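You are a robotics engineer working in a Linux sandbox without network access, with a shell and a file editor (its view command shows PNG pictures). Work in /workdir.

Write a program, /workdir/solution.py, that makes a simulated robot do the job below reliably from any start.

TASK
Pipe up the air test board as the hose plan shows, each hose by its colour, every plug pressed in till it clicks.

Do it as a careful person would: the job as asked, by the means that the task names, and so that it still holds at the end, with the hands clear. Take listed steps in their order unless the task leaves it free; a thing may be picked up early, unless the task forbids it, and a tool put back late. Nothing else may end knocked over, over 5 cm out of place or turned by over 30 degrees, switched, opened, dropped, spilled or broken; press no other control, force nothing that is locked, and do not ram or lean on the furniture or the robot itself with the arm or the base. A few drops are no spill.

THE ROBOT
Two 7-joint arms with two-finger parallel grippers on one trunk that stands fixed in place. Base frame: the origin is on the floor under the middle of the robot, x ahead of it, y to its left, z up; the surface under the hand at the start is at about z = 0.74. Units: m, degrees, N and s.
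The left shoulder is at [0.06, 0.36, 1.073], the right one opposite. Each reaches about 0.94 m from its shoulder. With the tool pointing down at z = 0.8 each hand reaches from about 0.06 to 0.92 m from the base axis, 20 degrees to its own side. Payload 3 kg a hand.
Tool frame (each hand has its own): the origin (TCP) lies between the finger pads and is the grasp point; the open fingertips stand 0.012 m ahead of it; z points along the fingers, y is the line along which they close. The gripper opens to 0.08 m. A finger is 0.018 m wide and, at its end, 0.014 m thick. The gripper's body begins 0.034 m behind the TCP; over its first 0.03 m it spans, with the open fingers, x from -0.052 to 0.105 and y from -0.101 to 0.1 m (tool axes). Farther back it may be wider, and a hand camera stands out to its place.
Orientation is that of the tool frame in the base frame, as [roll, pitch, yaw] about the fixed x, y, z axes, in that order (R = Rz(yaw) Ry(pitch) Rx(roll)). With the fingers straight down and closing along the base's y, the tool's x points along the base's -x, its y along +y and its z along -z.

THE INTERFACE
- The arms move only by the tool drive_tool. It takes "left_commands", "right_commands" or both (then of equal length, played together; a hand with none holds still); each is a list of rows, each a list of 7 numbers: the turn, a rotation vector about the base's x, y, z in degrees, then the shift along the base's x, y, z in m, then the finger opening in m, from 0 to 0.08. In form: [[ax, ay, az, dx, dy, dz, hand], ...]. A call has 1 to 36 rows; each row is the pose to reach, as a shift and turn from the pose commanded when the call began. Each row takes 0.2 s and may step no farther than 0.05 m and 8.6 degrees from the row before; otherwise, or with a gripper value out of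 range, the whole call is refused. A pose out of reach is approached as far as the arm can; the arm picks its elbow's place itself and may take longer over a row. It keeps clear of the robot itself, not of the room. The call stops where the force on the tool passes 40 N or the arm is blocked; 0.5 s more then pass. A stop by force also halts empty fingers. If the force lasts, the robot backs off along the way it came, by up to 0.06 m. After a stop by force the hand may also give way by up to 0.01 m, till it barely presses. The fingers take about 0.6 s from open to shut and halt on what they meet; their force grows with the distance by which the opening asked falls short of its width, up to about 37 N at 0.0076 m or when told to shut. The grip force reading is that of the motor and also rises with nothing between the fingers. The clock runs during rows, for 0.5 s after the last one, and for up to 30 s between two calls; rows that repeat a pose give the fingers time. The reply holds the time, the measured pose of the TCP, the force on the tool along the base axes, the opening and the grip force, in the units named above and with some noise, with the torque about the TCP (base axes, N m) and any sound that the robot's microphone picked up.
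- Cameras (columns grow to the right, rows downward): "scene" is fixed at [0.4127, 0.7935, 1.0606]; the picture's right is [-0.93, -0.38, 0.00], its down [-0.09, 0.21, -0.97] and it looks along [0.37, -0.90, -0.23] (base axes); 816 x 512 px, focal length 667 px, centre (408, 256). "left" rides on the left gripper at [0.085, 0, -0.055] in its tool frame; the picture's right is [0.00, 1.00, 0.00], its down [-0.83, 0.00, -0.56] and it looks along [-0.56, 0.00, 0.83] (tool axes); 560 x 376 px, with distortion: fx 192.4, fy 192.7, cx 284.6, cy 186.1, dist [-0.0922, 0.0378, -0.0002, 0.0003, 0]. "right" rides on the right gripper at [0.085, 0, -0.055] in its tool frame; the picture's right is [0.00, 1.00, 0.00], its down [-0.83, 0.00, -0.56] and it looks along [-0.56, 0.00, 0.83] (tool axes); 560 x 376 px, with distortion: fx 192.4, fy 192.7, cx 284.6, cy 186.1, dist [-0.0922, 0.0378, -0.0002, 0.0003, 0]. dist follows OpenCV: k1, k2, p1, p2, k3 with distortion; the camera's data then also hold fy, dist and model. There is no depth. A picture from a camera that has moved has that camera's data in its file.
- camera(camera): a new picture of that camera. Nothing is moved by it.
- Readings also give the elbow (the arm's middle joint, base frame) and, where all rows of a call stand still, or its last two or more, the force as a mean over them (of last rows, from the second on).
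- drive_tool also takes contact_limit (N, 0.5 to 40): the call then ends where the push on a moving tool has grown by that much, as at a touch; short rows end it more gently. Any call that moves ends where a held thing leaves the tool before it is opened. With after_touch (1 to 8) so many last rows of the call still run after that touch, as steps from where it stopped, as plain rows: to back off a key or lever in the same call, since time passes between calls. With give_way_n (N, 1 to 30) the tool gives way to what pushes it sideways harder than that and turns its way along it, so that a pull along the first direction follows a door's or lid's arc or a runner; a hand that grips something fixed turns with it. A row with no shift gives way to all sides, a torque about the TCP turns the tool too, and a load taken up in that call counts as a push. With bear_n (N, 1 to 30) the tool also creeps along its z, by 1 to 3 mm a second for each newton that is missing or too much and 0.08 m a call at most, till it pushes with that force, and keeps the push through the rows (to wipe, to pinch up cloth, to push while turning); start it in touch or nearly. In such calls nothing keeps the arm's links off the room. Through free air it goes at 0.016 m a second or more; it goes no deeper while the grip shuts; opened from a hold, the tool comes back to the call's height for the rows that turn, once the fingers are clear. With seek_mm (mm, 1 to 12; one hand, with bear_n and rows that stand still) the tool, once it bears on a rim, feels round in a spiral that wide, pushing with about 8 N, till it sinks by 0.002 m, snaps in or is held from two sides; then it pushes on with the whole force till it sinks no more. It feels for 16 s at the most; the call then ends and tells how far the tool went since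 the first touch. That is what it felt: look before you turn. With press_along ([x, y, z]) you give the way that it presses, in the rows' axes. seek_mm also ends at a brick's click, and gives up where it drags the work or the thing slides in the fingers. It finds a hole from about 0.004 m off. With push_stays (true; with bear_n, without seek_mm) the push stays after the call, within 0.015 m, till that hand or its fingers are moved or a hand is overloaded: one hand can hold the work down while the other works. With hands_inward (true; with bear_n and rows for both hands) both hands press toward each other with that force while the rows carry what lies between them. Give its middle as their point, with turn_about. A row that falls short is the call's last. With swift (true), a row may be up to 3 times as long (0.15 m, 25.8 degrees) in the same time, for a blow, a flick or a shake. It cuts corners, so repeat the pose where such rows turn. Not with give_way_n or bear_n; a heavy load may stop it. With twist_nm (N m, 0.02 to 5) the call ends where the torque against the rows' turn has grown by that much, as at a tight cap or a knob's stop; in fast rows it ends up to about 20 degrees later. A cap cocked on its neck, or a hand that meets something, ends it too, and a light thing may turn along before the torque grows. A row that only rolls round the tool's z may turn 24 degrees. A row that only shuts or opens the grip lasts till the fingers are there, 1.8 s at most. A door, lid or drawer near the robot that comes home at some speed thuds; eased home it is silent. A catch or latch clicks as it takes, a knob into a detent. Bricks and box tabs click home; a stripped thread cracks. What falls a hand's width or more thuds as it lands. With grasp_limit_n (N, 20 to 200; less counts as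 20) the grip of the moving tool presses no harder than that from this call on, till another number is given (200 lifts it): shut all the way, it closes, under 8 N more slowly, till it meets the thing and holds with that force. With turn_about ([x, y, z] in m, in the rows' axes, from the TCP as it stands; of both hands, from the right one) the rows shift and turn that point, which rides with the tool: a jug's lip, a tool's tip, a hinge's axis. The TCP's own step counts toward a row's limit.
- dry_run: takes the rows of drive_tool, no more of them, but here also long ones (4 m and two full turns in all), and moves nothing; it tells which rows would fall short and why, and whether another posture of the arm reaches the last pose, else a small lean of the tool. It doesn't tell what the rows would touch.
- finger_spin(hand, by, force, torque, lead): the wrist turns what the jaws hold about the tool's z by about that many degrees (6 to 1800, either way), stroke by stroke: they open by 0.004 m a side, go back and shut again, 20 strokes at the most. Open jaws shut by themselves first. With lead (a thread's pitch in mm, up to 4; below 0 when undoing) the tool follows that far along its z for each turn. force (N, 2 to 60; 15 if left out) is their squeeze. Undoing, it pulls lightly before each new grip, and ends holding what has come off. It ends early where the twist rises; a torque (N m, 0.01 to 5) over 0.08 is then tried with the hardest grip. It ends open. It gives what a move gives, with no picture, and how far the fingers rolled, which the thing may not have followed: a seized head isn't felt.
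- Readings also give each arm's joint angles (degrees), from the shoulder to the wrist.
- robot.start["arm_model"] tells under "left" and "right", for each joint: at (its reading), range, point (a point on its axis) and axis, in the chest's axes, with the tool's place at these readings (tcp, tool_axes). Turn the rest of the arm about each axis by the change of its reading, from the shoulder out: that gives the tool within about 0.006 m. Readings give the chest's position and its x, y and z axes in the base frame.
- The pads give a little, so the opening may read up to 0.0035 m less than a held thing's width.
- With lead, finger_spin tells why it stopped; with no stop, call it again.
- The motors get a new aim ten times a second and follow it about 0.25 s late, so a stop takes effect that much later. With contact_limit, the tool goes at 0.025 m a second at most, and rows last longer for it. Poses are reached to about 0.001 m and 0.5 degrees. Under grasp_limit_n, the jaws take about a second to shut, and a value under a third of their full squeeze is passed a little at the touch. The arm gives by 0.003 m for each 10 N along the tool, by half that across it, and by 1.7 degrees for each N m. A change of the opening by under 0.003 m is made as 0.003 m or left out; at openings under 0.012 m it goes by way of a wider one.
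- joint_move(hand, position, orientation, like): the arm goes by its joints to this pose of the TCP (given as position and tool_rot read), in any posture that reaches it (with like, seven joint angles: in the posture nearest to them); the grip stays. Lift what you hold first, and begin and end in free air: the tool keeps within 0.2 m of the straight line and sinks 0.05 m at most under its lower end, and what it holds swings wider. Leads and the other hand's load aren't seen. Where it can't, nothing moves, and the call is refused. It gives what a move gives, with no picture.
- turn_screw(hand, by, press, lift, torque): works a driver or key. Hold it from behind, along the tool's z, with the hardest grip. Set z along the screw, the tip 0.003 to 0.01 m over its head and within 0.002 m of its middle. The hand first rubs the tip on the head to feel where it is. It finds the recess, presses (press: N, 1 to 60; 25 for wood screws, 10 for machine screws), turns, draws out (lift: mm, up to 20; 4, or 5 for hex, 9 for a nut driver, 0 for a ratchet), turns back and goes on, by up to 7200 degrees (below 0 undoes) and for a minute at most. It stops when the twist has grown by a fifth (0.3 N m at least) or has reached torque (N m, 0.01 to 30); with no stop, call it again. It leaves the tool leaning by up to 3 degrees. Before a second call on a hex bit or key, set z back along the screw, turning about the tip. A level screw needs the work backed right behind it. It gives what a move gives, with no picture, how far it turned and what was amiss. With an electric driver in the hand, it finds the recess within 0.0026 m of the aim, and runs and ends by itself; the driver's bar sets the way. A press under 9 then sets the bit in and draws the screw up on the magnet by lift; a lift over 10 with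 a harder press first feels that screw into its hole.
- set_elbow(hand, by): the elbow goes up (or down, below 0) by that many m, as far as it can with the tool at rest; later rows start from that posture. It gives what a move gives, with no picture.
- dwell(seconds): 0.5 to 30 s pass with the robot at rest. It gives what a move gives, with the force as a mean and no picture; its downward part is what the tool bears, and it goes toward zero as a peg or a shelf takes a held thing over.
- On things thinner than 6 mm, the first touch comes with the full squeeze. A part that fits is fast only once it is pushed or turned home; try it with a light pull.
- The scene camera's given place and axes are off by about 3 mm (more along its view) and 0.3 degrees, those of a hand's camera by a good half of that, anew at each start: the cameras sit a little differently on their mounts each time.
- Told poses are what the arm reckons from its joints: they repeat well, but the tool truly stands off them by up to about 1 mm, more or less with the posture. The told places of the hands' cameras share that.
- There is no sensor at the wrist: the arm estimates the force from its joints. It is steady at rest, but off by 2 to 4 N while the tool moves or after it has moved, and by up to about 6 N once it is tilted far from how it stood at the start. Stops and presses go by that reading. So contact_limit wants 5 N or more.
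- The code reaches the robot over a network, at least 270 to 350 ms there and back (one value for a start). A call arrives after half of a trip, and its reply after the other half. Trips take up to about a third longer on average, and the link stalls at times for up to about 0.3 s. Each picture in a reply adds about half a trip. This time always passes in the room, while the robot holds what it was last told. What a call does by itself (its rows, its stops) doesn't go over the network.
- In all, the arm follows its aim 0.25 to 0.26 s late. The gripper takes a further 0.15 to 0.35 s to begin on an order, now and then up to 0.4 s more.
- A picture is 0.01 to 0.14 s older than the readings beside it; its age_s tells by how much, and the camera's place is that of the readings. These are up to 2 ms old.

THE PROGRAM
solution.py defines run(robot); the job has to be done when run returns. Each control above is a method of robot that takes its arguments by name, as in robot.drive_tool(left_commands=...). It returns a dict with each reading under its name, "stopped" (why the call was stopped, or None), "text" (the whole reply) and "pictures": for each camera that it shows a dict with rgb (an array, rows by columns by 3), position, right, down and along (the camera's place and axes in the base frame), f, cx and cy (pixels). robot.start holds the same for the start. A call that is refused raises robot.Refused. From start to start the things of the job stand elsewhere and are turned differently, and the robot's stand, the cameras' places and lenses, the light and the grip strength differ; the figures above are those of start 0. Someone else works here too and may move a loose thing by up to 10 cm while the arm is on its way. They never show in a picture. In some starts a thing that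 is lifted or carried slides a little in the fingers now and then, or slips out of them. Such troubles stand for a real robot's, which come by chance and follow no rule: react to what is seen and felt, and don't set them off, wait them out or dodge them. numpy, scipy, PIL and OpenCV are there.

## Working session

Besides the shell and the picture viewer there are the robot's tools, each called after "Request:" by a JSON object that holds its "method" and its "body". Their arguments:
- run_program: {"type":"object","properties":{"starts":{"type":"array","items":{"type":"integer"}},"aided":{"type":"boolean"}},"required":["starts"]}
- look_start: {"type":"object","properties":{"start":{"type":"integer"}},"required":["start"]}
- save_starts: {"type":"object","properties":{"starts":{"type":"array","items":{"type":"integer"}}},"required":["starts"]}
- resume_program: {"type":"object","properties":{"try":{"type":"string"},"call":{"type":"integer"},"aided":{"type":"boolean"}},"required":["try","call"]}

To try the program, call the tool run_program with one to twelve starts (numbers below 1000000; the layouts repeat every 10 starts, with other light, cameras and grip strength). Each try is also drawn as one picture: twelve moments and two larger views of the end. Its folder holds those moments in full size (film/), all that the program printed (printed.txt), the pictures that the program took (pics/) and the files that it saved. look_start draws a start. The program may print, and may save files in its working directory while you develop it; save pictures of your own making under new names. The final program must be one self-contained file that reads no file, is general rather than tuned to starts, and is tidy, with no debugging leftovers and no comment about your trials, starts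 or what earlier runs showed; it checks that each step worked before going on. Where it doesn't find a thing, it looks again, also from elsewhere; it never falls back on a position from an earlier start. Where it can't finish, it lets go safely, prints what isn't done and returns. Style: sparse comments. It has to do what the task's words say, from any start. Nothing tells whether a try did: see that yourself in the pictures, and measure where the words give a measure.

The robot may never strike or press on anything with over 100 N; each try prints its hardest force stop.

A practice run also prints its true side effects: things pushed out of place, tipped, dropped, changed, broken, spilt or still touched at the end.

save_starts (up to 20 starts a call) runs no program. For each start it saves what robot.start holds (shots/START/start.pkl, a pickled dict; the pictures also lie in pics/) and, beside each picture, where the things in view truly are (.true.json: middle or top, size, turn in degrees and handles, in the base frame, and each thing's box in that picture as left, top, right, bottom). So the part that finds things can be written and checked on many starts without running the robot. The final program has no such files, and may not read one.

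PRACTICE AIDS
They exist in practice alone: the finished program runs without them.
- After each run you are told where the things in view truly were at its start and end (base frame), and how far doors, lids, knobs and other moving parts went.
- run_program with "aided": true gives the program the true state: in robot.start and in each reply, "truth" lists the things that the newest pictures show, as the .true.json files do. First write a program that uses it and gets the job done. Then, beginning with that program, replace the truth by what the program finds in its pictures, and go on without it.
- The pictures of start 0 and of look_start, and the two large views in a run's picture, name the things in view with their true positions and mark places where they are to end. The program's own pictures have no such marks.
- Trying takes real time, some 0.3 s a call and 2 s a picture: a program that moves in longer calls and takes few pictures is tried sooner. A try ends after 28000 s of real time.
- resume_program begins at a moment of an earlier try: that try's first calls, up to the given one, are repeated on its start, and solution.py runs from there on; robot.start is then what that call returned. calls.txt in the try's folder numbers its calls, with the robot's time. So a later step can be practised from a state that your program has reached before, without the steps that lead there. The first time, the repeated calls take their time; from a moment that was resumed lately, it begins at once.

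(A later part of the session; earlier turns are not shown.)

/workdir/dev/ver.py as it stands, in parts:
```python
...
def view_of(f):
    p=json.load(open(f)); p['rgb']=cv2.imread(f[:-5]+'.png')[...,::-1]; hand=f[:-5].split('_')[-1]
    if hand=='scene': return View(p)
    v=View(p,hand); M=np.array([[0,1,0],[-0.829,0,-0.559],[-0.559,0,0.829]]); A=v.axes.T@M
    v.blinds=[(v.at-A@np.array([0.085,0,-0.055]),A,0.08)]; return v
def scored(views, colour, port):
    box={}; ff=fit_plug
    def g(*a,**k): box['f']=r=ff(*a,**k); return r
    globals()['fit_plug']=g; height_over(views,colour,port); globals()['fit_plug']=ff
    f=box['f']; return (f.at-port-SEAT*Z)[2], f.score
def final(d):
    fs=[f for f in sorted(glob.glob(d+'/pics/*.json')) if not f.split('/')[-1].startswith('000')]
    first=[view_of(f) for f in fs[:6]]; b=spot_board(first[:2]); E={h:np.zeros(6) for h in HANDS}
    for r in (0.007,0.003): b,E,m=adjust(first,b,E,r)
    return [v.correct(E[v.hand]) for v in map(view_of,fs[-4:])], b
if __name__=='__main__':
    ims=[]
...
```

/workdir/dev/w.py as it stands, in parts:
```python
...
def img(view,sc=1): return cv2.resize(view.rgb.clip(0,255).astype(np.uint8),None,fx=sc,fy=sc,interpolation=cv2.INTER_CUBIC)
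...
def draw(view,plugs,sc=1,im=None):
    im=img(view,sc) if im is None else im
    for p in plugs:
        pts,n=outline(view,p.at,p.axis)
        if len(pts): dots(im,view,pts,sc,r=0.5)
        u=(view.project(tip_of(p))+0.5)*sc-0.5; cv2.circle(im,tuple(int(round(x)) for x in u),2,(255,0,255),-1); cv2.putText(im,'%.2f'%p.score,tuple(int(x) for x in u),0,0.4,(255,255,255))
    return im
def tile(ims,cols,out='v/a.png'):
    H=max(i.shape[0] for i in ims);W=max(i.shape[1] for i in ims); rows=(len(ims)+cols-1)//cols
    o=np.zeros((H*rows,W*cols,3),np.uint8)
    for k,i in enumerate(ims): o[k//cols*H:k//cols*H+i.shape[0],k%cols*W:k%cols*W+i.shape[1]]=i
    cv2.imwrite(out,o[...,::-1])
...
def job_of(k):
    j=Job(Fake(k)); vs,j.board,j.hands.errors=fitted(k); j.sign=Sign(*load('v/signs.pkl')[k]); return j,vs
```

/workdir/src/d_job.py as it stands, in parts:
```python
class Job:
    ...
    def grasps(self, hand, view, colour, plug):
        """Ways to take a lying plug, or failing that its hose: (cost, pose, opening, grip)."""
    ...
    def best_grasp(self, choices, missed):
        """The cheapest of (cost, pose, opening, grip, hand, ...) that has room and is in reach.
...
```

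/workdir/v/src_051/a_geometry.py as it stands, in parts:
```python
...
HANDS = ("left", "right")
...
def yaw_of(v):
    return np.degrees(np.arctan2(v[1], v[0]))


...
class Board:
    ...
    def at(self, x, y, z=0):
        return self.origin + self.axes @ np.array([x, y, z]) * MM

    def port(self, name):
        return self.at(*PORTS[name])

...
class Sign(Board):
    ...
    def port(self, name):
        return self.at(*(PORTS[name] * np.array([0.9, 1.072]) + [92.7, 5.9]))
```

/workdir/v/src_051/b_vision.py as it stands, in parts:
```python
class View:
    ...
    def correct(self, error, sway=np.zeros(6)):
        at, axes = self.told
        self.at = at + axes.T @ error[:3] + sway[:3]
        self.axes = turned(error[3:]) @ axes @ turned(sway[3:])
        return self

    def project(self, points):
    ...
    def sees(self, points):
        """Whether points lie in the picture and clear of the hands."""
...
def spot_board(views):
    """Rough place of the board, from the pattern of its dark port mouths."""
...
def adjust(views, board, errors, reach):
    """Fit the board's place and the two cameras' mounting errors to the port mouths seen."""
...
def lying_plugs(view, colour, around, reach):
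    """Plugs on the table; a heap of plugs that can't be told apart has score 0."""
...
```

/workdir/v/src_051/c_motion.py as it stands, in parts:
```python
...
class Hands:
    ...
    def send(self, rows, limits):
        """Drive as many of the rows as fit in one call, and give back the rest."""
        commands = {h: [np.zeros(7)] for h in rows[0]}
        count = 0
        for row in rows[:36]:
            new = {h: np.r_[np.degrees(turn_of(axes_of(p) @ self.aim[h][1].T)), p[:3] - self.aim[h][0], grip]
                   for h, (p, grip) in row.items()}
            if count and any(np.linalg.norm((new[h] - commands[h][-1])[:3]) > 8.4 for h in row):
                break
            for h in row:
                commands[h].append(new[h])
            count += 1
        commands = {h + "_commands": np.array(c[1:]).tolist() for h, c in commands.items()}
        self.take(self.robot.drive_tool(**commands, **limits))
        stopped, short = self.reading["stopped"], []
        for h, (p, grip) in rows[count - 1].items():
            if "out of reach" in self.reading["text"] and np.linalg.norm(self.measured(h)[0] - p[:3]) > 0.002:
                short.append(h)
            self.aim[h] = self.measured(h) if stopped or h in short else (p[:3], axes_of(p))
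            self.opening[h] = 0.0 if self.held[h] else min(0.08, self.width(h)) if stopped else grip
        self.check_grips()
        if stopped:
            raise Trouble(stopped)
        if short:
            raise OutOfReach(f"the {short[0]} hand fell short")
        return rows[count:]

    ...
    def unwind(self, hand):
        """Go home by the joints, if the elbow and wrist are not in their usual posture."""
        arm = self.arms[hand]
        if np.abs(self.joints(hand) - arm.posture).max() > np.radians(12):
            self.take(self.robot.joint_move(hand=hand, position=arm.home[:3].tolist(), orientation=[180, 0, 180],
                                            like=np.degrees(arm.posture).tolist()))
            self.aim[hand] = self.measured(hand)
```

View /workdir/v/a.png

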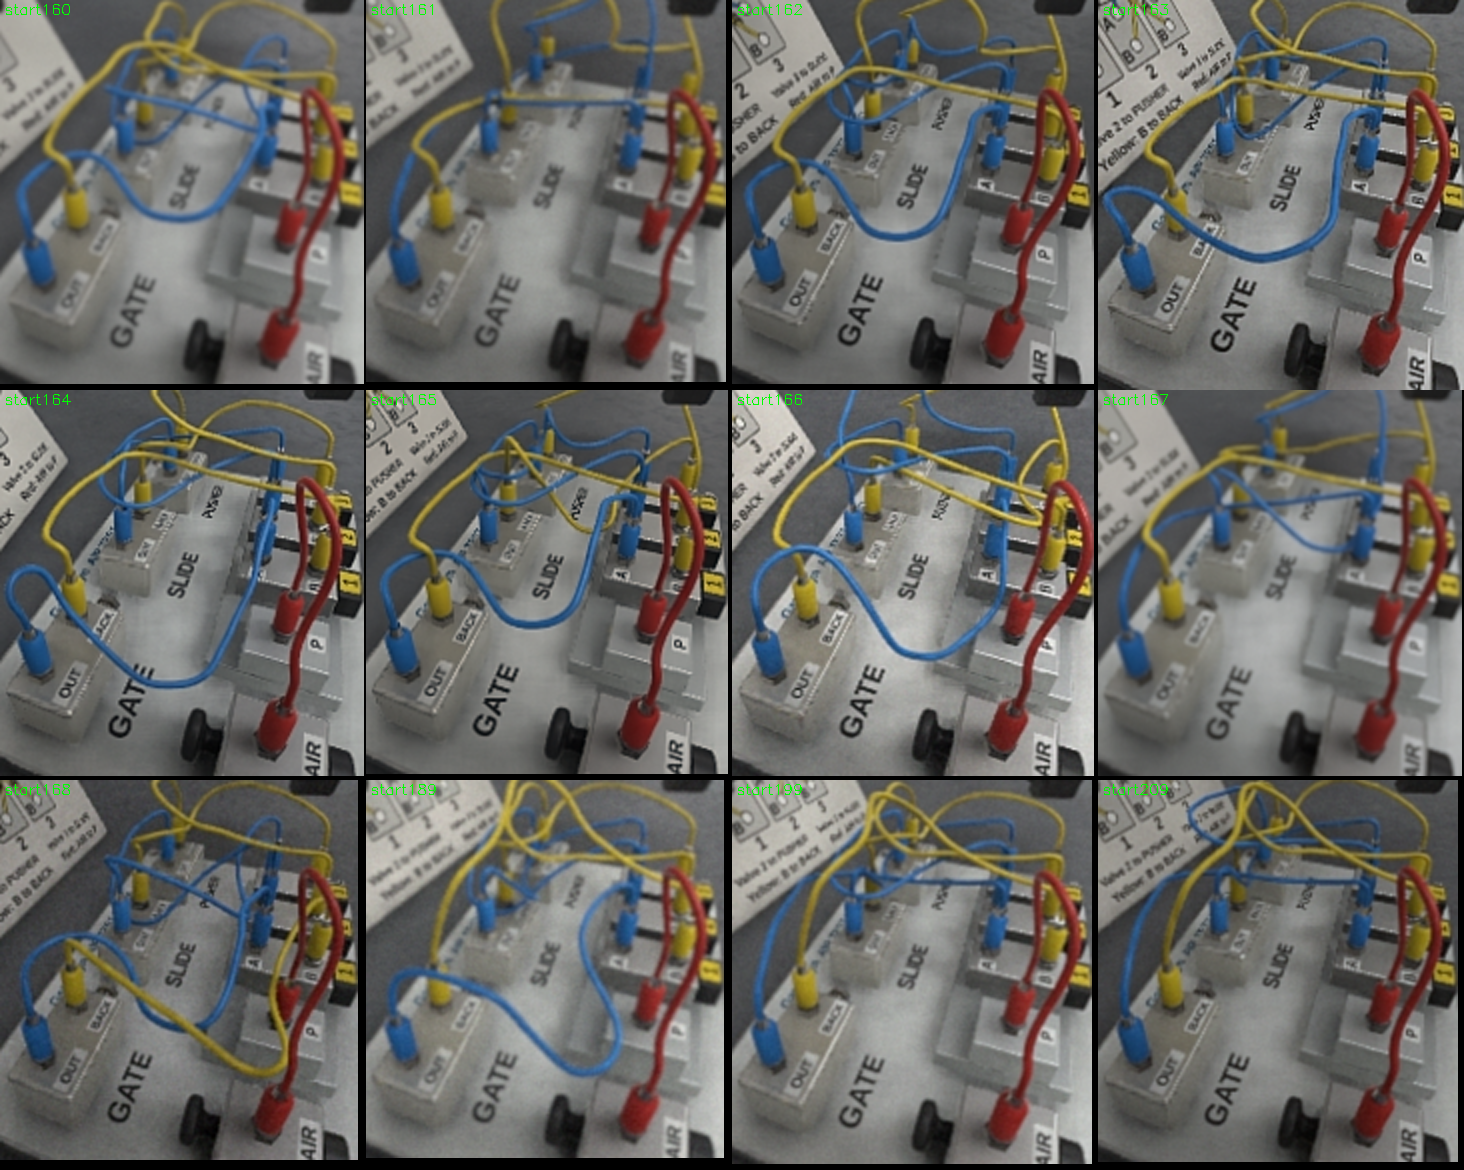

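```bash
cd /workdir && cat > /tmp/t5.py <<'E'
exec(open('dev/ver.py').read().split("if __name__")[0])
def setup(d):
    fs=[f for f in sorted(glob.glob(d+'/pics/*.json')) if not f.split('/')[-1].startswith('000')]
    L=[l.split() for l in open(d+'/calls.txt') if l[0].isdigit()]; cams=[int(l[0]) for l in L if l[3]=='camera']
    first=[view_of(f) for f in fs[:6]]; b=spot_board(first[:2]); E={h:np.zeros(6) for h in HANDS}
    for r in (0.007,0.003): b,E,m=adjust(first,b,E,r)
    return fs,dict(zip(cams,fs)),b,E,L
def crop(v,im,at,sc,text):
    u=(v.project(at)*sc).astype(int); x0=max(0,u[0]-190);y0=max(0,u[1]-190); im=im[y0:y0+380,x0:x0+380][::-1,::-1].copy(); cv2.putText(im,text,(4,14),0,0.5,(0,255,0),1); return im
ims=[]
fs,F,b,E,L=setup('runs/051_start168'); port=b.port('P')
for f in fs[-10:]:
    v=view_of(f); v.correct(E[v.hand])
    if v.sees(port+0.012*Z):
        h,s=scored([v],'red',port); sc=round(20*np.linalg.norm(v.at-port))+1; ims.append(crop(v,img(v,sc),port+0.01*Z,sc,f'168 {f[-14:-5]} {h*1000:.1f} {s:.2f}'))
ims=ims[-8:]
fs,F,b,E,L=setup('runs/051_start209'); j,_=job_of(9); j.board=b
print(' '.join({'drive_tool':'d','camera':'c','joint_move':'J'}[l[3]]+(f'[{l[0]}]' if int(l[0])%10==0 else '') for l in L[140:240]))
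for n in [c for c in F if 150<=c<=215]:
    v=view_of(F[n]); v.correct(E[v.hand]); c='blue'
    if v.hand!='right' or v.at[1]>-0.27: continue
    P=lying_plugs(v,c,np.array([0.69,-0.35,0.747]),0.1)
    if not P: continue
    print(n,np.round(v.at*1000),[(np.round(p.at*1000),round(float(yaw_of(p.axis))),round(float(p.score),2)) for p in P])
    ch=j.best_grasp([(*w,v.hand) for p in P for w in j.grasps(v.hand,v,c,p)],[]); print('    ',ch and (round(ch[0]),np.round(ch[1]*[1000,1000,1000,1,1]),ch[2],ch[3].score))
    ims.append(crop(v,draw(v,P,2),P[0].at,2,f'209 call {n}'))
tile(ims[:20],4)
E
rm -f v/a.png; python3 /tmp/t5.py
```

```text
d d d d c c d d J d[150] c c d d c d d d d c[160] c d c c d c c d c c[170] d d c d d d d d c c[180] d c c d c c d c c d[190] d c d d d d d c d c[200] d c d d d d d c d c[210] d c d d d d c c d c[220] c d d d d d c c d d[230] d d c c d d d d c c[240]
152 [ 727. -433. 1040.] [(array([ 714., -351.,  747.]), 74, 0.92), (array([ 699., -349.,  747.]), 64, 0.76)]
     (37, array([ 696., -356.,  756., -146.,  -45.]), 0.028, 1)
155 [ 714. -346.  914.] [(array([ 715., -352.,  747.]), 74, 0.96), (array([ 700., -350.,  747.]), 64, 0.88)]
     (41, array([ 709., -358.,  756., -136.,  -45.]), 0.028, 1)
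161 [ 727. -432. 1040.] [(array([ 715., -351.,  747.]), 74, 0.91), (array([ 699., -349.,  747.]), 64, 0.75)]
     (39, array([ 696., -356.,  756., -146.,  -45.]), 0.028, 1)
164 [ 647. -372. 1079.] [(array([ 715., -351.,  747.]), 75, 0.88), (array([ 699., -349.,  747.]), 64, 0.84)]
     (40, array([ 694., -355.,  756., -146.,  -45.]), 0.028, 1)
167 [ 777. -502. 1080.] [(array([ 714., -351.,  747.]), 75, 0.84), (array([ 699., -349.,  747.]), 64, 0.74)]
     (36, array([ 696., -356.,  756., -146.,  -45.]), 0.028, 1)
170 [ 727. -292. 1080.] [(array([ 714., -351.,  747.]), 74, 0.88), (array([ 699., -349.,  747.]), 65, 0.76)]
     (41, array([ 709., -358.,  756., -136.,  -45.]), 0.028, 1)
173 [ 724. -344.  915.] [(array([ 715., -352.,  747.]), 74, 1.0), (array([ 699., -350.,  746.]), 65, 0.87)]
     (40, array([ 709., -358.,  756., -136.,  -45.]), 0.028, 1)
180 [ 727. -430. 1039.] [(array([ 714., -351.,  747.]), 75, 0.87), (array([ 698., -349.,  747.]), 65, 0.78)]
     (38, array([ 695., -356.,  756., -145.,  -45.]), 0.028, 1)
183 [ 646. -370. 1079.] [(array([ 714., -351.,  747.]), 74, 0.88), (array([ 699., -349.,  747.]), 65, 0.83)]
     (42, array([ 695., -356.,  756., -145.,  -45.]), 0.028, 1)
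186 [ 778. -502. 1079.] [(array([ 714., -351.,  747.]), 74, 0.83), (array([ 699., -349.,  747.]), 64, 0.72)]
     (35, array([ 696., -356.,  756., -146.,  -45.]), 0.028, 1)
189 [ 728. -292. 1080.] [(array([ 714., -351.,  747.]), 74, 0.91), (array([ 699., -349.,  747.]), 65, 0.76)]
     (42, array([ 709., -357.,  756., -136.,  -45.]), 0.028, 1)
192 [ 717. -320.  867.] [(array([ 715., -353.,  746.]), 74, 0.96), (array([ 699., -351.,  746.]), 65, 0.87)]
     (41, array([ 709., -359.,  756., -136.,  -45.]), 0.028, 1)
```

View /workdir/v/a.png

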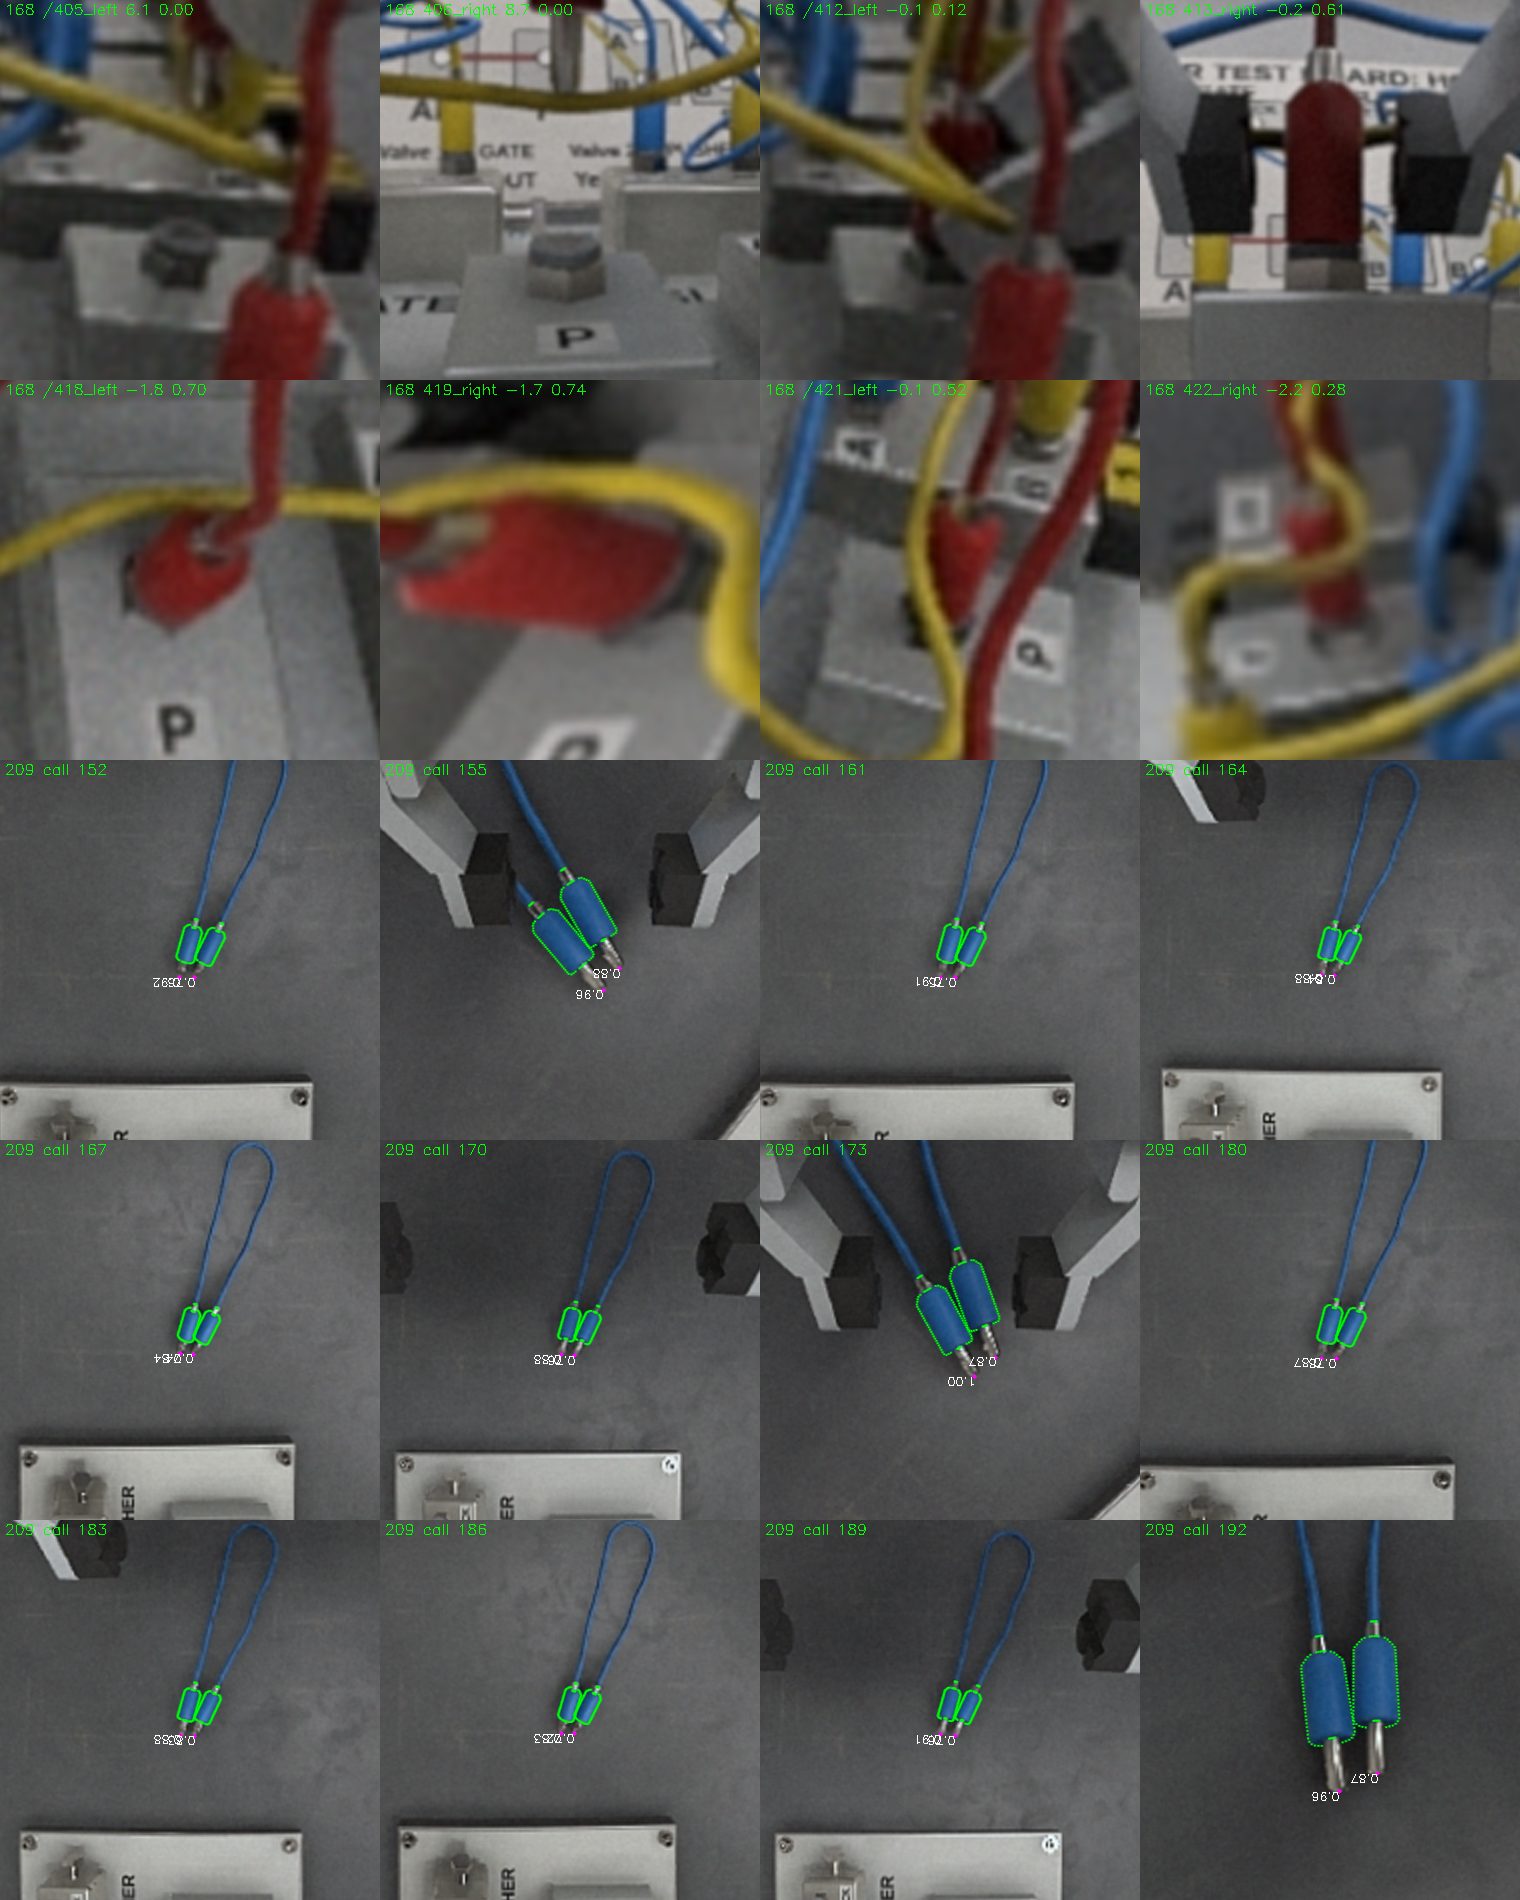

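Request:
{"method": "run_program", "body": {"starts": [170,171,172,173,174,175,176,177,178,219,183,187], "aided": false}}

```text
start 170: the program ran to its end; ended at 1076 s after 357 calls; force stops 0; side effects: none; picture: runs/052_start170/film.png
truly, at the start (base frame, m): blue air hose middle [0.643, 0.302, 0.743]; blue hose plug middle [0.678, 0.207, 0.747], turned 31.0 degrees; blue hose plug middle [0.71, 0.226, 0.747], turned -150.0 degrees; blue air hose middle [0.732, -0.446, 0.743]; blue hose plug middle [0.703, -0.349, 0.747], turned 6.0 degrees; blue hose plug middle [0.741, -0.345, 0.747], turned -175.0 degrees; blue air hose middle [0.807, -0.415, 0.743]; blue hose plug middle [0.783, -0.317, 0.747], turned 3.0 degrees; blue hose plug middle [0.821, -0.315, 0.747], turned -178.0 degrees; yellow air hose middle [0.643, -0.453, 0.743]; yellow hose plug middle [0.613, -0.356, 0.747], turned -179.0 degrees; yellow hose plug middle [0.651, -0.352, 0.747], turned -176.0 degrees; yellow air hose middle [0.769, 0.268, 0.743]; yellow hose plug middle [0.765, 0.167, 0.747], turned 10.0 degrees; yellow hose plug middle [0.803, 0.172, 0.747], turned -173.0 degrees; yellow air hose middle [0.877, 0.311, 0.743]
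truly, at the end (base frame, m): blue air hose middle [0.756, 0.029, 0.852]; blue hose plug middle [0.706, -0.054, 0.808], turned -106.0 degrees; blue hose plug middle [0.812, 0.086, 0.808], turned 155.0 degrees; blue air hose middle [0.75, -0.072, 0.834]; blue hose plug middle [0.812, -0.034, 0.808], turned 32.0 degrees; blue hose plug middle [0.706, -0.166, 0.808], turned -67.0 degrees; blue air hose middle [0.789, -0.096, 0.823]; blue hose plug middle [0.812, -0.154, 0.808], turned 34.0 degrees; blue hose plug middle [0.706, -0.11, 0.808], turned -70.0 degrees; yellow air hose middle [0.756, -0.143, 0.858]; yellow hose plug middle [0.664, -0.166, 0.808], turned -99.0 degrees; yellow hose plug middle [0.812, -0.076, 0.808], turned 44.0 degrees; yellow air hose middle [0.768, -0.116, 0.857]; yellow hose plug middle [0.664, -0.11, 0.808], turned 170.0 degrees; yellow hose plug middle [0.812, -0.196, 0.808], turned -105.0 degrees; yellow air hose middle [0.773, -0.032, 0.857]

start 171: the program ran to its end; ended at 1006 s after 340 calls; force stops 0; side effects: none; picture: runs/052_start171/film.png
truly, at the start (base frame, m): blue air hose middle [0.663, 0.309, 0.743]; blue hose plug middle [0.666, 0.208, 0.747], turned 13.0 degrees; blue hose plug middle [0.703, 0.216, 0.747], turned -168.0 degrees; blue air hose middle [0.681, -0.43, 0.744]; blue hose plug middle [0.709, -0.334, 0.747], turned 154.0 degrees; blue hose plug middle [0.737, -0.345, 0.747], turned 154.0 degrees; blue air hose middle [0.849, -0.392, 0.743]; blue hose plug middle [0.848, -0.291, 0.747], turned -10.0 degrees; blue hose plug middle [0.885, -0.298, 0.747], turned 169.0 degrees; yellow air hose middle [0.641, -0.405, 0.744]; yellow hose plug middle [0.618, -0.304, 0.747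], turned 5.0 degrees; yellow hose plug middle [0.65, -0.309, 0.747], turned 6.0 degrees; yellow air hose middle [0.796, 0.31, 0.743]; yellow hose plug middle [0.761, 0.215, 0.747], turned -7.0 degrees; yellow hose plug middle [0.798, 0.209, 0.747], turned 169.0 degrees; yellow air hose middle [0.862, 0.265, 0.743]
truly, at the end (base frame, m): blue air hose middle [0.788, -0.123, 0.821]; blue hose plug middle [0.812, -0.034, 0.808], turned -58.0 degrees; blue hose plug middle [0.706, -0.166, 0.808], turned 161.0 degrees; blue air hose middle [0.752, -0.16, 0.871]; blue hose plug middle [0.706, -0.11, 0.807], turned -114.0 degrees; blue hose plug middle [0.812, -0.154, 0.808], turned 25.0 degrees; blue air hose middle [0.799, -0.014, 0.844]; blue hose plug middle [0.706, -0.054, 0.808], turned -3.0 degrees; blue hose plug middle [0.812, 0.086, 0.808], turned -74.0 degrees; yellow air hose middle [0.727, 0.022, 0.838]; yellow hose plug middle [0.812, 0.044, 0.808], turned -65.0 degrees; yellow hose plug middle [0.664, -0.054, 0.808], turned -2.0 degrees; yellow air hose middle [0.724, -0.083, 0.851]; yellow hose plug middle [0.664, -0.166, 0.808], turned 174.0 degrees; yellow hose plug middle [0.812, -0.076, 0.808], turned -101.0 degrees; yellow air hose middle [0.768, -0.118, 0.863]

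start 172: the program ran to its end; ended at 1048 s after 343 calls; force stops 0; side effects: none; picture: runs/052_start172/film.png
truly, at the start (base frame, m): blue air hose middle [0.685, 0.319, 0.743]; blue hose plug middle [0.666, 0.219, 0.747], turned 0.0 degrees; blue hose plug middle [0.704, 0.219, 0.747], turned 179.0 degrees; blue air hose middle [0.723, -0.425, 0.743]; blue hose plug middle [0.702, -0.325, 0.747], turned 1.0 degrees; blue hose plug middle [0.74, -0.325, 0.747], turned -180.0 degrees; blue air hose middle [0.859, -0.424, 0.743]; blue hose plug middle [0.853, -0.322, 0.747], turned -7.0 degrees; blue hose plug middle [0.89, -0.327, 0.747], turned 172.0 degrees; yellow air hose middle [0.636, -0.396, 0.743]; yellow hose plug middle [0.616, -0.296, 0.747], turned 175.0 degrees; yellow hose plug middle [0.654, -0.296, 0.747], turned 178.0 degrees; yellow air hose middle [0.777, 0.27, 0.743]; yellow hose plug middle [0.746, 0.174, 0.747], turned -6.0 degrees; yellow hose plug middle [0.783, 0.168, 0.747], turned 171.0 degrees; yellow air hose middle [0.854, 0.281, 0.743]
truly, at the end (base frame, m): blue air hose middle [0.757, 0.027, 0.854]; blue hose plug middle [0.706, -0.054, 0.808], turned -105.0 degrees; blue hose plug middle [0.812, 0.086, 0.808], turned 151.0 degrees; blue air hose middle [0.786, -0.118, 0.842]; blue hose plug middle [0.812, -0.034, 0.808], turned 20.0 degrees; blue hose plug middle [0.706, -0.166, 0.808], turned -59.0 degrees; blue air hose middle [0.791, -0.089, 0.841]; blue hose plug middle [0.812, -0.154, 0.808], turned 37.0 degrees; blue hose plug middle [0.706, -0.11, 0.808], turned -82.0 degrees; yellow air hose middle [0.756, -0.143, 0.859]; yellow hose plug middle [0.664, -0.166, 0.808], turned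 -96.0 degrees; yellow hose plug middle [0.812, -0.076, 0.808], turned 41.0 degrees; yellow air hose middle [0.769, -0.121, 0.865]; yellow hose plug middle [0.664, -0.11, 0.808], turned 166.0 degrees; yellow hose plug middle [0.812, -0.196, 0.808], turned -118.0 degrees; yellow air hose middle [0.774, -0.035, 0.847]

start 173: the program ran to its end; ended at 1133 s after 369 calls; force stops 0; side effects: none; picture: runs/052_start173/film.png
truly, at the start (base frame, m): blue air hose middle [0.69, 0.296, 0.743]; blue hose plug middle [0.664, 0.198, 0.747], turned -4.0 degrees; blue hose plug middle [0.702, 0.196, 0.747], turned 175.0 degrees; blue air hose middle [0.719, -0.393, 0.743]; blue hose plug middle [0.701, -0.287, 0.747], turned 3.0 degrees; blue hose plug middle [0.739, -0.3, 0.747], turned -176.0 degrees; blue air hose middle [0.823, -0.433, 0.746]; blue hose plug middle [0.809, -0.336, 0.747], turned -168.0 degrees; blue hose plug middle [0.846, -0.336, 0.748], turned -177.0 degrees; yellow air hose middle [0.632, -0.423, 0.743]; yellow hose plug middle [0.616, -0.323, 0.747], turned 173.0 degrees; yellow hose plug middle [0.654, -0.324, 0.747], turned 176.0 degrees; yellow air hose middle [0.768, 0.303, 0.743]; yellow hose plug middle [0.757, 0.202, 0.747], turned 7.0 degrees; yellow hose plug middle [0.795, 0.205, 0.747], turned -176.0 degrees; yellow air hose middle [0.852, 0.295, 0.743]
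truly, at the end (base frame, m): blue air hose middle [0.777, -0.111, 0.815]; blue hose plug middle [0.812, -0.034, 0.808], turned -70.0 degrees; blue hose plug middle [0.706, -0.166, 0.808], turned 177.0 degrees; blue air hose middle [0.797, -0.016, 0.833]; blue hose plug middle [0.706, -0.054, 0.808], turned -6.0 degrees; blue hose plug middle [0.812, 0.086, 0.808], turned -75.0 degrees; blue air hose middle [0.785, -0.092, 0.846]; blue hose plug middle [0.706, -0.11, 0.808], turned 6.0 degrees; blue hose plug middle [0.812, -0.154, 0.808], turned -141.0 degrees; yellow air hose middle [0.757, -0.144, 0.855]; yellow hose plug middle [0.664, -0.166, 0.808], turned -100.0 degrees; yellow hose plug middle [0.812, -0.076, 0.808], turned 40.0 degrees; yellow air hose middle [0.768, -0.117, 0.857]; yellow hose plug middle [0.664, -0.11, 0.808], turned 170.0 degrees; yellow hose plug middle [0.812, -0.196, 0.808], turned -115.0 degrees; yellow air hose middle [0.774, -0.033, 0.858]

start 174: the program ran to its end; ended at 999 s after 331 calls; force stops 0; side effects: none; picture: runs/052_start174/film.png
truly, at the start (base frame, m): blue air hose middle [0.702, 0.344, 0.743]; blue hose plug middle [0.656, 0.254, 0.747], turned -16.0 degrees; blue hose plug middle [0.692, 0.243, 0.747], turned 163.0 degrees; blue air hose middle [0.735, -0.393, 0.743]; blue hose plug middle [0.7, -0.297, 0.747], turned 10.0 degrees; blue hose plug middle [0.738, -0.291, 0.747], turned -172.0 degrees; blue air hose middle [0.836, -0.328, 0.743]; blue hose plug middle [0.872, -0.233, 0.747], turned -31.0 degrees; blue hose plug middle [0.905, -0.253, 0.747], turned 148.0 degrees; yellow air hose middle [0.663, -0.385, 0.743]; yellow hose plug middle [0.622, -0.293, 0.747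], turned -172.0 degrees; yellow hose plug middle [0.659, -0.284, 0.747], turned -170.0 degrees; yellow air hose middle [0.787, 0.352, 0.743]; yellow hose plug middle [0.752, 0.257, 0.747], turned -7.0 degrees; yellow hose plug middle [0.79, 0.25, 0.747], turned 169.0 degrees; yellow air hose middle [0.88, 0.319, 0.743]
truly, at the end (base frame, m): blue air hose middle [0.75, 0.086, 0.838]; blue hose plug middle [0.706, -0.004, 0.808], turned -111.0 degrees; blue hose plug middle [0.812, 0.136, 0.808], turned 163.0 degrees; blue air hose middle [0.799, -0.08, 0.835]; blue hose plug middle [0.706, -0.116, 0.808], turned 17.0 degrees; blue hose plug middle [0.812, 0.016, 0.808], turned -73.0 degrees; blue air hose middle [0.792, -0.039, 0.842]; blue hose plug middle [0.812, -0.104, 0.808], turned 27.0 degrees; blue hose plug middle [0.706, -0.06, 0.808], turned -65.0 degrees; yellow air hose middle [0.756, -0.093, 0.857]; yellow hose plug middle [0.664, -0.116, 0.808], turned -95.0 degrees; yellow hose plug middle [0.812, -0.026, 0.808], turned 42.0 degrees; yellow air hose middle [0.77, -0.068, 0.859]; yellow hose plug middle [0.664, -0.06, 0.808], turned 166.0 degrees; yellow hose plug middle [0.812, -0.146, 0.808], turned -117.0 degrees; yellow air hose middle [0.773, 0.016, 0.858]

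start 175: the program ran to its end; ended at 1082 s after 366 calls; force stops 0; side effects: none; picture: runs/052_start175/film.png
truly, at the start (base frame, m): blue air hose middle [0.646, 0.312, 0.743]; blue hose plug middle [0.646, 0.211, 0.747], turned 11.0 degrees; blue hose plug middle [0.683, 0.219, 0.747], turned -170.0 degrees; blue air hose middle [0.691, -0.407, 0.743]; blue hose plug middle [0.687, -0.305, 0.747], turned -8.0 degrees; blue hose plug middle [0.725, -0.311, 0.747], turned 171.0 degrees; blue air hose middle [0.824, -0.388, 0.743]; blue hose plug middle [0.79, -0.293, 0.747], turned 9.0 degrees; blue hose plug middle [0.828, -0.287, 0.747], turned -172.0 degrees; yellow air hose middle [0.576, -0.41, 0.743]; yellow hose plug middle [0.562, -0.31, 0.747], turned 172.0 degrees; yellow hose plug middle [0.6, -0.312, 0.747], turned 175.0 degrees; yellow air hose middle [0.746, 0.315, 0.743]; yellow hose plug middle [0.758, 0.214, 0.747], turned 19.0 degrees; yellow hose plug middle [0.794, 0.225, 0.747], turned -164.0 degrees; yellow air hose middle [0.848, 0.275, 0.743]
truly, at the end (base frame, m): blue air hose middle [0.766, 0.029, 0.845]; blue hose plug middle [0.706, -0.054, 0.808], turned -110.0 degrees; blue hose plug middle [0.812, 0.086, 0.808], turned 158.0 degrees; blue air hose middle [0.75, -0.072, 0.836]; blue hose plug middle [0.812, -0.034, 0.808], turned 32.0 degrees; blue hose plug middle [0.706, -0.166, 0.808], turned -70.0 degrees; blue air hose middle [0.793, -0.091, 0.853]; blue hose plug middle [0.812, -0.154, 0.808], turned 34.0 degrees; blue hose plug middle [0.706, -0.11, 0.808], turned -78.0 degrees; yellow air hose middle [0.737, -0.167, 0.879]; yellow hose plug middle [0.664, -0.11, 0.808], turned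 -96.0 degrees; yellow hose plug middle [0.812, -0.196, 0.808], turned 16.0 degrees; yellow air hose middle [0.719, -0.085, 0.846]; yellow hose plug middle [0.664, -0.166, 0.808], turned 175.0 degrees; yellow hose plug middle [0.812, -0.076, 0.808], turned -92.0 degrees; yellow air hose middle [0.771, -0.036, 0.857]

start 176: the program ran to its end; ended at 1007 s after 341 calls; force stops 0; side effects: none; picture: runs/052_start176/film.png
truly, at the start (base frame, m): blue air hose middle [0.703, 0.381, 0.743]; blue hose plug middle [0.677, 0.283, 0.747], turned -4.0 degrees; blue hose plug middle [0.714, 0.28, 0.747], turned 175.0 degrees; blue air hose middle [0.688, -0.356, 0.743]; blue hose plug middle [0.662, -0.257, 0.747], turned 4.0 degrees; blue hose plug middle [0.7, -0.255, 0.747], turned -177.0 degrees; blue air hose middle [0.832, -0.399, 0.743]; blue hose plug middle [0.779, -0.312, 0.747], turned 21.0 degrees; blue hose plug middle [0.815, -0.299, 0.747], turned -160.0 degrees; yellow air hose middle [0.545, -0.331, 0.743]; yellow hose plug middle [0.574, -0.234, 0.747], turned -28.0 degrees; yellow hose plug middle [0.608, -0.251, 0.747], turned -27.0 degrees; yellow air hose middle [0.774, 0.334, 0.743]; yellow hose plug middle [0.751, 0.235, 0.747], turned -1.0 degrees; yellow hose plug middle [0.789, 0.233, 0.747], turned 176.0 degrees; yellow air hose middle [0.833, 0.359, 0.743]
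truly, at the end (base frame, m): blue air hose middle [0.756, 0.087, 0.843]; blue hose plug middle [0.706, -0.004, 0.808], turned -107.0 degrees; blue hose plug middle [0.812, 0.136, 0.808], turned 161.0 degrees; blue air hose middle [0.797, -0.067, 0.864]; blue hose plug middle [0.812, 0.016, 0.808], turned -108.0 degrees; blue hose plug middle [0.706, -0.116, 0.808], turned 6.0 degrees; blue air hose middle [0.792, -0.039, 0.85]; blue hose plug middle [0.812, -0.104, 0.808], turned 27.0 degrees; blue hose plug middle [0.706, -0.06, 0.808], turned -67.0 degrees; yellow air hose middle [0.737, -0.114, 0.88]; yellow hose plug middle [0.664, -0.06, 0.808], turned -93.0 degrees; yellow hose plug middle [0.812, -0.146, 0.808], turned 15.0 degrees; yellow air hose middle [0.717, -0.043, 0.835]; yellow hose plug middle [0.664, -0.116, 0.808], turned 177.0 degrees; yellow hose plug middle [0.812, -0.026, 0.808], turned -103.0 degrees; yellow air hose middle [0.774, 0.017, 0.855]

start 177: the program ran to its end; ended at 1106 s after 377 calls; force stops 0; side effects: none; picture: runs/052_start177/film.png
truly, at the start (base frame, m): blue air hose middle [0.67, 0.375, 0.743]; blue hose plug middle [0.667, 0.274, 0.747], turned 10.0 degrees; blue hose plug middle [0.705, 0.281, 0.747], turned -171.0 degrees; blue air hose middle [0.673, -0.294, 0.745]; blue hose plug middle [0.699, -0.197, 0.747], turned 153.0 degrees; blue hose plug middle [0.735, -0.211, 0.747], turned 155.0 degrees; blue air hose middle [0.811, -0.295, 0.743]; blue hose plug middle [0.828, -0.195, 0.747], turned -20.0 degrees; blue hose plug middle [0.864, -0.208, 0.747], turned 159.0 degrees; yellow air hose middle [0.665, -0.315, 0.745]; yellow hose plug middle [0.595, -0.245, 0.747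], turned 32.0 degrees; yellow hose plug middle [0.621, -0.223, 0.747], turned 18.0 degrees; yellow air hose middle [0.775, 0.417, 0.743]; yellow hose plug middle [0.759, 0.317, 0.747], turned 4.0 degrees; yellow hose plug middle [0.797, 0.318, 0.747], turned -179.0 degrees; yellow air hose middle [0.869, 0.391, 0.743]
truly, at the end (base frame, m): blue air hose middle [0.752, 0.016, 0.817]; blue hose plug middle [0.706, -0.066, 0.808], turned -87.0 degrees; blue hose plug middle [0.812, 0.066, 0.808], turned 161.0 degrees; blue air hose middle [0.753, -0.062, 0.868]; blue hose plug middle [0.706, -0.01, 0.808], turned -97.0 degrees; blue hose plug middle [0.812, -0.054, 0.808], turned 24.0 degrees; blue air hose middle [0.797, 0.085, 0.831]; blue hose plug middle [0.706, 0.046, 0.808], turned -13.0 degrees; blue hose plug middle [0.812, 0.186, 0.808], turned -80.0 degrees; yellow air hose middle [0.737, -0.067, 0.879]; yellow hose plug middle [0.664, -0.01, 0.808], turned -89.0 degrees; yellow hose plug middle [0.812, -0.096, 0.808], turned 12.0 degrees; yellow air hose middle [0.772, -0.044, 0.831]; yellow hose plug middle [0.812, 0.024, 0.808], turned -142.0 degrees; yellow hose plug middle [0.664, -0.066, 0.808], turned -111.0 degrees; yellow air hose middle [0.773, 0.067, 0.837]
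Trying again: the plug is not home in 2 A

start 178: the program ran to its end; ended at 1029 s after 344 calls; force stops 0; side effects: none; picture: runs/052_start178/film.png
truly, at the start (base frame, m): blue air hose middle [0.723, 0.229, 0.743]; blue hose plug middle [0.677, 0.14, 0.747], turned 161.0 degrees; blue hose plug middle [0.712, 0.128, 0.747], turned 162.0 degrees; blue air hose middle [0.706, -0.492, 0.743]; blue hose plug middle [0.705, -0.391, 0.747], turned -10.0 degrees; blue hose plug middle [0.743, -0.398, 0.747], turned 169.0 degrees; blue air hose middle [0.787, -0.463, 0.743]; blue hose plug middle [0.812, -0.365, 0.747], turned -25.0 degrees; blue hose plug middle [0.847, -0.381, 0.747], turned 154.0 degrees; yellow air hose middle [0.6, -0.447, 0.743]; yellow hose plug middle [0.617, -0.348, 0.747], turned 154.0 degrees; yellow hose plug middle [0.653, -0.361, 0.747], turned 157.0 degrees; yellow air hose middle [0.791, 0.223, 0.743]; yellow hose plug middle [0.76, 0.126, 0.747], turned -5.0 degrees; yellow hose plug middle [0.798, 0.123, 0.747], turned 173.0 degrees; yellow air hose middle [0.852, 0.238, 0.743]
truly, at the end (base frame, m): blue air hose middle [0.763, -0.023, 0.854]; blue hose plug middle [0.706, -0.104, 0.808], turned -104.0 degrees; blue hose plug middle [0.812, 0.036, 0.808], turned 151.0 degrees; blue air hose middle [0.749, -0.121, 0.836]; blue hose plug middle [0.812, -0.084, 0.808], turned 34.0 degrees; blue hose plug middle [0.706, -0.216, 0.808], turned -67.0 degrees; blue air hose middle [0.791, -0.148, 0.825]; blue hose plug middle [0.812, -0.204, 0.808], turned 35.0 degrees; blue hose plug middle [0.706, -0.16, 0.808], turned -75.0 degrees; yellow air hose middle [0.756, -0.193, 0.856]; yellow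 hose plug middle [0.664, -0.216, 0.808], turned -91.0 degrees; yellow hose plug middle [0.812, -0.126, 0.808], turned 43.0 degrees; yellow air hose middle [0.767, -0.169, 0.863]; yellow hose plug middle [0.664, -0.16, 0.808], turned 178.0 degrees; yellow hose plug middle [0.812, -0.246, 0.808], turned -121.0 degrees; yellow air hose middle [0.745, -0.031, 0.872]

start 219: the program ran to its end; ended at 1170 s after 466 calls; force stops 0; side effects: none; picture: runs/052_start219/film.png
truly, at the start (base frame, m): blue air hose middle [0.678, 0.269, 0.743]; blue hose plug middle [0.672, 0.168, 0.747], turned 8.0 degrees; blue hose plug middle [0.71, 0.174, 0.747], turned -173.0 degrees; blue air hose middle [0.669, -0.443, 0.743]; blue hose plug middle [0.675, -0.342, 0.747], turned -14.0 degrees; blue hose plug middle [0.712, -0.351, 0.747], turned 165.0 degrees; blue air hose middle [0.834, -0.409, 0.743]; blue hose plug middle [0.776, -0.326, 0.747], turned 25.0 degrees; blue hose plug middle [0.811, -0.31, 0.747], turned -157.0 degrees; yellow air hose middle [0.599, -0.387, 0.743]; yellow hose plug middle [0.56, -0.294, 0.747], turned -173.0 degrees; yellow hose plug middle [0.597, -0.286, 0.747], turned -171.0 degrees; yellow air hose middle [0.763, 0.325, 0.744]; yellow hose plug middle [0.757, 0.225, 0.747], turned -176.0 degrees; yellow hose plug middle [0.776, 0.226, 0.747], turned 180.0 degrees; yellow air hose middle [0.801, 0.333, 0.744]
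truly, at the end (base frame, m): blue air hose middle [0.78, -0.114, 0.819]; blue hose plug middle [0.812, -0.034, 0.808], turned -69.0 degrees; blue hose plug middle [0.706, -0.166, 0.808], turned 170.0 degrees; blue air hose middle [0.743, 0.034, 0.824]; blue hose plug middle [0.812, 0.086, 0.808], turned -119.0 degrees; blue hose plug middle [0.706, -0.054, 0.808], turned -8.0 degrees; blue air hose middle [0.79, -0.088, 0.84]; blue hose plug middle [0.812, -0.154, 0.808], turned 38.0 degrees; blue hose plug middle [0.706, -0.11, 0.808], turned -80.0 degrees; yellow air hose middle [0.757, -0.144, 0.852]; yellow hose plug middle [0.664, -0.166, 0.808], turned -98.0 degrees; yellow hose plug middle [0.812, -0.076, 0.808], turned 41.0 degrees; yellow air hose middle [0.901, -0.002, 0.816]; yellow hose plug middle [0.909, -0.122, 0.747], turned 133.0 degrees; yellow hose plug middle [0.813, 0.043, 0.815], turned 5.0 degrees; yellow air hose middle [0.768, -0.117, 0.857]
Trying again: a plug slipped in the fingers
Trying again: stopped in row 7 
Trying again: a plug slipped in the fingers
Trying again: no yellow hose was found in reach
Trying again: no yellow hose was found in reach
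Trying again: no yellow hose was found in reach
Trying again: no yellow hose was found in reach
Trying again: no yellow hose was found in reach
Trying again: no yellow hose was found in reach
Trying again: no yellow hose was found in reach
Trying again: no yellow hose was found in reach
Trying again: no yellow hose was found in reach
Not done: the yellow hose from 1 B to GATE BACK.
Not done: the red hose from P to AIR.

start 183: the program ran to its end; ended at 1028 s after 343 calls; force stops 0; side effects: none; picture: runs/052_start183/film.png
truly, at the start (base frame, m): blue air hose middle [0.69, 0.296, 0.743]; blue hose plug middle [0.664, 0.198, 0.747], turned -4.0 degrees; blue hose plug middle [0.702, 0.196, 0.747], turned 175.0 degrees; blue air hose middle [0.719, -0.393, 0.743]; blue hose plug middle [0.701, -0.287, 0.747], turned 3.0 degrees; blue hose plug middle [0.739, -0.3, 0.747], turned -176.0 degrees; blue air hose middle [0.823, -0.433, 0.746]; blue hose plug middle [0.809, -0.336, 0.747], turned -168.0 degrees; blue hose plug middle [0.846, -0.336, 0.748], turned -177.0 degrees; yellow air hose middle [0.632, -0.423, 0.743]; yellow hose plug middle [0.616, -0.323, 0.747], turned 173.0 degrees; yellow hose plug middle [0.654, -0.324, 0.747], turned 176.0 degrees; yellow air hose middle [0.768, 0.303, 0.743]; yellow hose plug middle [0.757, 0.202, 0.747], turned 7.0 degrees; yellow hose plug middle [0.795, 0.205, 0.747], turned -176.0 degrees; yellow air hose middle [0.852, 0.295, 0.743]
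truly, at the end (base frame, m): blue air hose middle [0.747, 0.033, 0.842]; blue hose plug middle [0.706, -0.054, 0.808], turned -104.0 degrees; blue hose plug middle [0.812, 0.086, 0.808], turned 151.0 degrees; blue air hose middle [0.747, -0.068, 0.83]; blue hose plug middle [0.812, -0.034, 0.808], turned 33.0 degrees; blue hose plug middle [0.706, -0.166, 0.808], turned -70.0 degrees; blue air hose middle [0.785, -0.096, 0.822]; blue hose plug middle [0.706, -0.11, 0.808], turned 2.0 degrees; blue hose plug middle [0.812, -0.154, 0.808], turned -142.0 degrees; yellow air hose middle [0.754, -0.141, 0.843]; yellow hose plug middle [0.664, -0.166, 0.808], turned -91.0 degrees; yellow hose plug middle [0.812, -0.076, 0.808], turned 30.0 degrees; yellow air hose middle [0.769, -0.118, 0.858]; yellow hose plug middle [0.664, -0.11, 0.808], turned 166.0 degrees; yellow hose plug middle [0.812, -0.196, 0.808], turned -118.0 degrees; yellow air hose middle [0.773, -0.035, 0.858]

start 187: the program ran to its end; ended at 1191 s after 402 calls; force stops 0; side effects: none; picture: runs/052_start187/film.png
truly, at the start (base frame, m): blue air hose middle [0.67, 0.375, 0.743]; blue hose plug middle [0.667, 0.274, 0.747], turned 10.0 degrees; blue hose plug middle [0.705, 0.281, 0.747], turned -171.0 degrees; blue air hose middle [0.673, -0.294, 0.745]; blue hose plug middle [0.699, -0.197, 0.747], turned 153.0 degrees; blue hose plug middle [0.735, -0.211, 0.747], turned 155.0 degrees; blue air hose middle [0.811, -0.295, 0.743]; blue hose plug middle [0.828, -0.195, 0.747], turned -20.0 degrees; blue hose plug middle [0.864, -0.208, 0.747], turned 159.0 degrees; yellow air hose middle [0.665, -0.315, 0.745]; yellow hose plug middle [0.595, -0.245, 0.747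], turned 32.0 degrees; yellow hose plug middle [0.621, -0.223, 0.747], turned 18.0 degrees; yellow air hose middle [0.775, 0.417, 0.743]; yellow hose plug middle [0.759, 0.317, 0.747], turned 4.0 degrees; yellow hose plug middle [0.797, 0.318, 0.747], turned -179.0 degrees; yellow air hose middle [0.869, 0.391, 0.743]
truly, at the end (base frame, m): blue air hose middle [0.738, 0.018, 0.838]; blue hose plug middle [0.706, -0.066, 0.808], turned -85.0 degrees; blue hose plug middle [0.812, 0.066, 0.808], turned 160.0 degrees; blue air hose middle [0.753, -0.063, 0.867]; blue hose plug middle [0.706, -0.01, 0.808], turned -102.0 degrees; blue hose plug middle [0.812, -0.054, 0.808], turned 27.0 degrees; blue air hose middle [0.799, 0.083, 0.841]; blue hose plug middle [0.706, 0.046, 0.808], turned -13.0 degrees; blue hose plug middle [0.812, 0.186, 0.808], turned -73.0 degrees; yellow air hose middle [0.738, -0.065, 0.881]; yellow hose plug middle [0.664, -0.01, 0.808], turned -96.0 degrees; yellow hose plug middle [0.812, -0.096, 0.808], turned 16.0 degrees; yellow air hose middle [0.772, -0.047, 0.831]; yellow hose plug middle [0.812, 0.024, 0.808], turned -153.0 degrees; yellow hose plug middle [0.664, -0.066, 0.808], turned -120.0 degrees; yellow air hose middle [0.775, 0.065, 0.845]
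Trying again: the plug is not home in 1 A
Trying again: the plug is not home in 1 A
```

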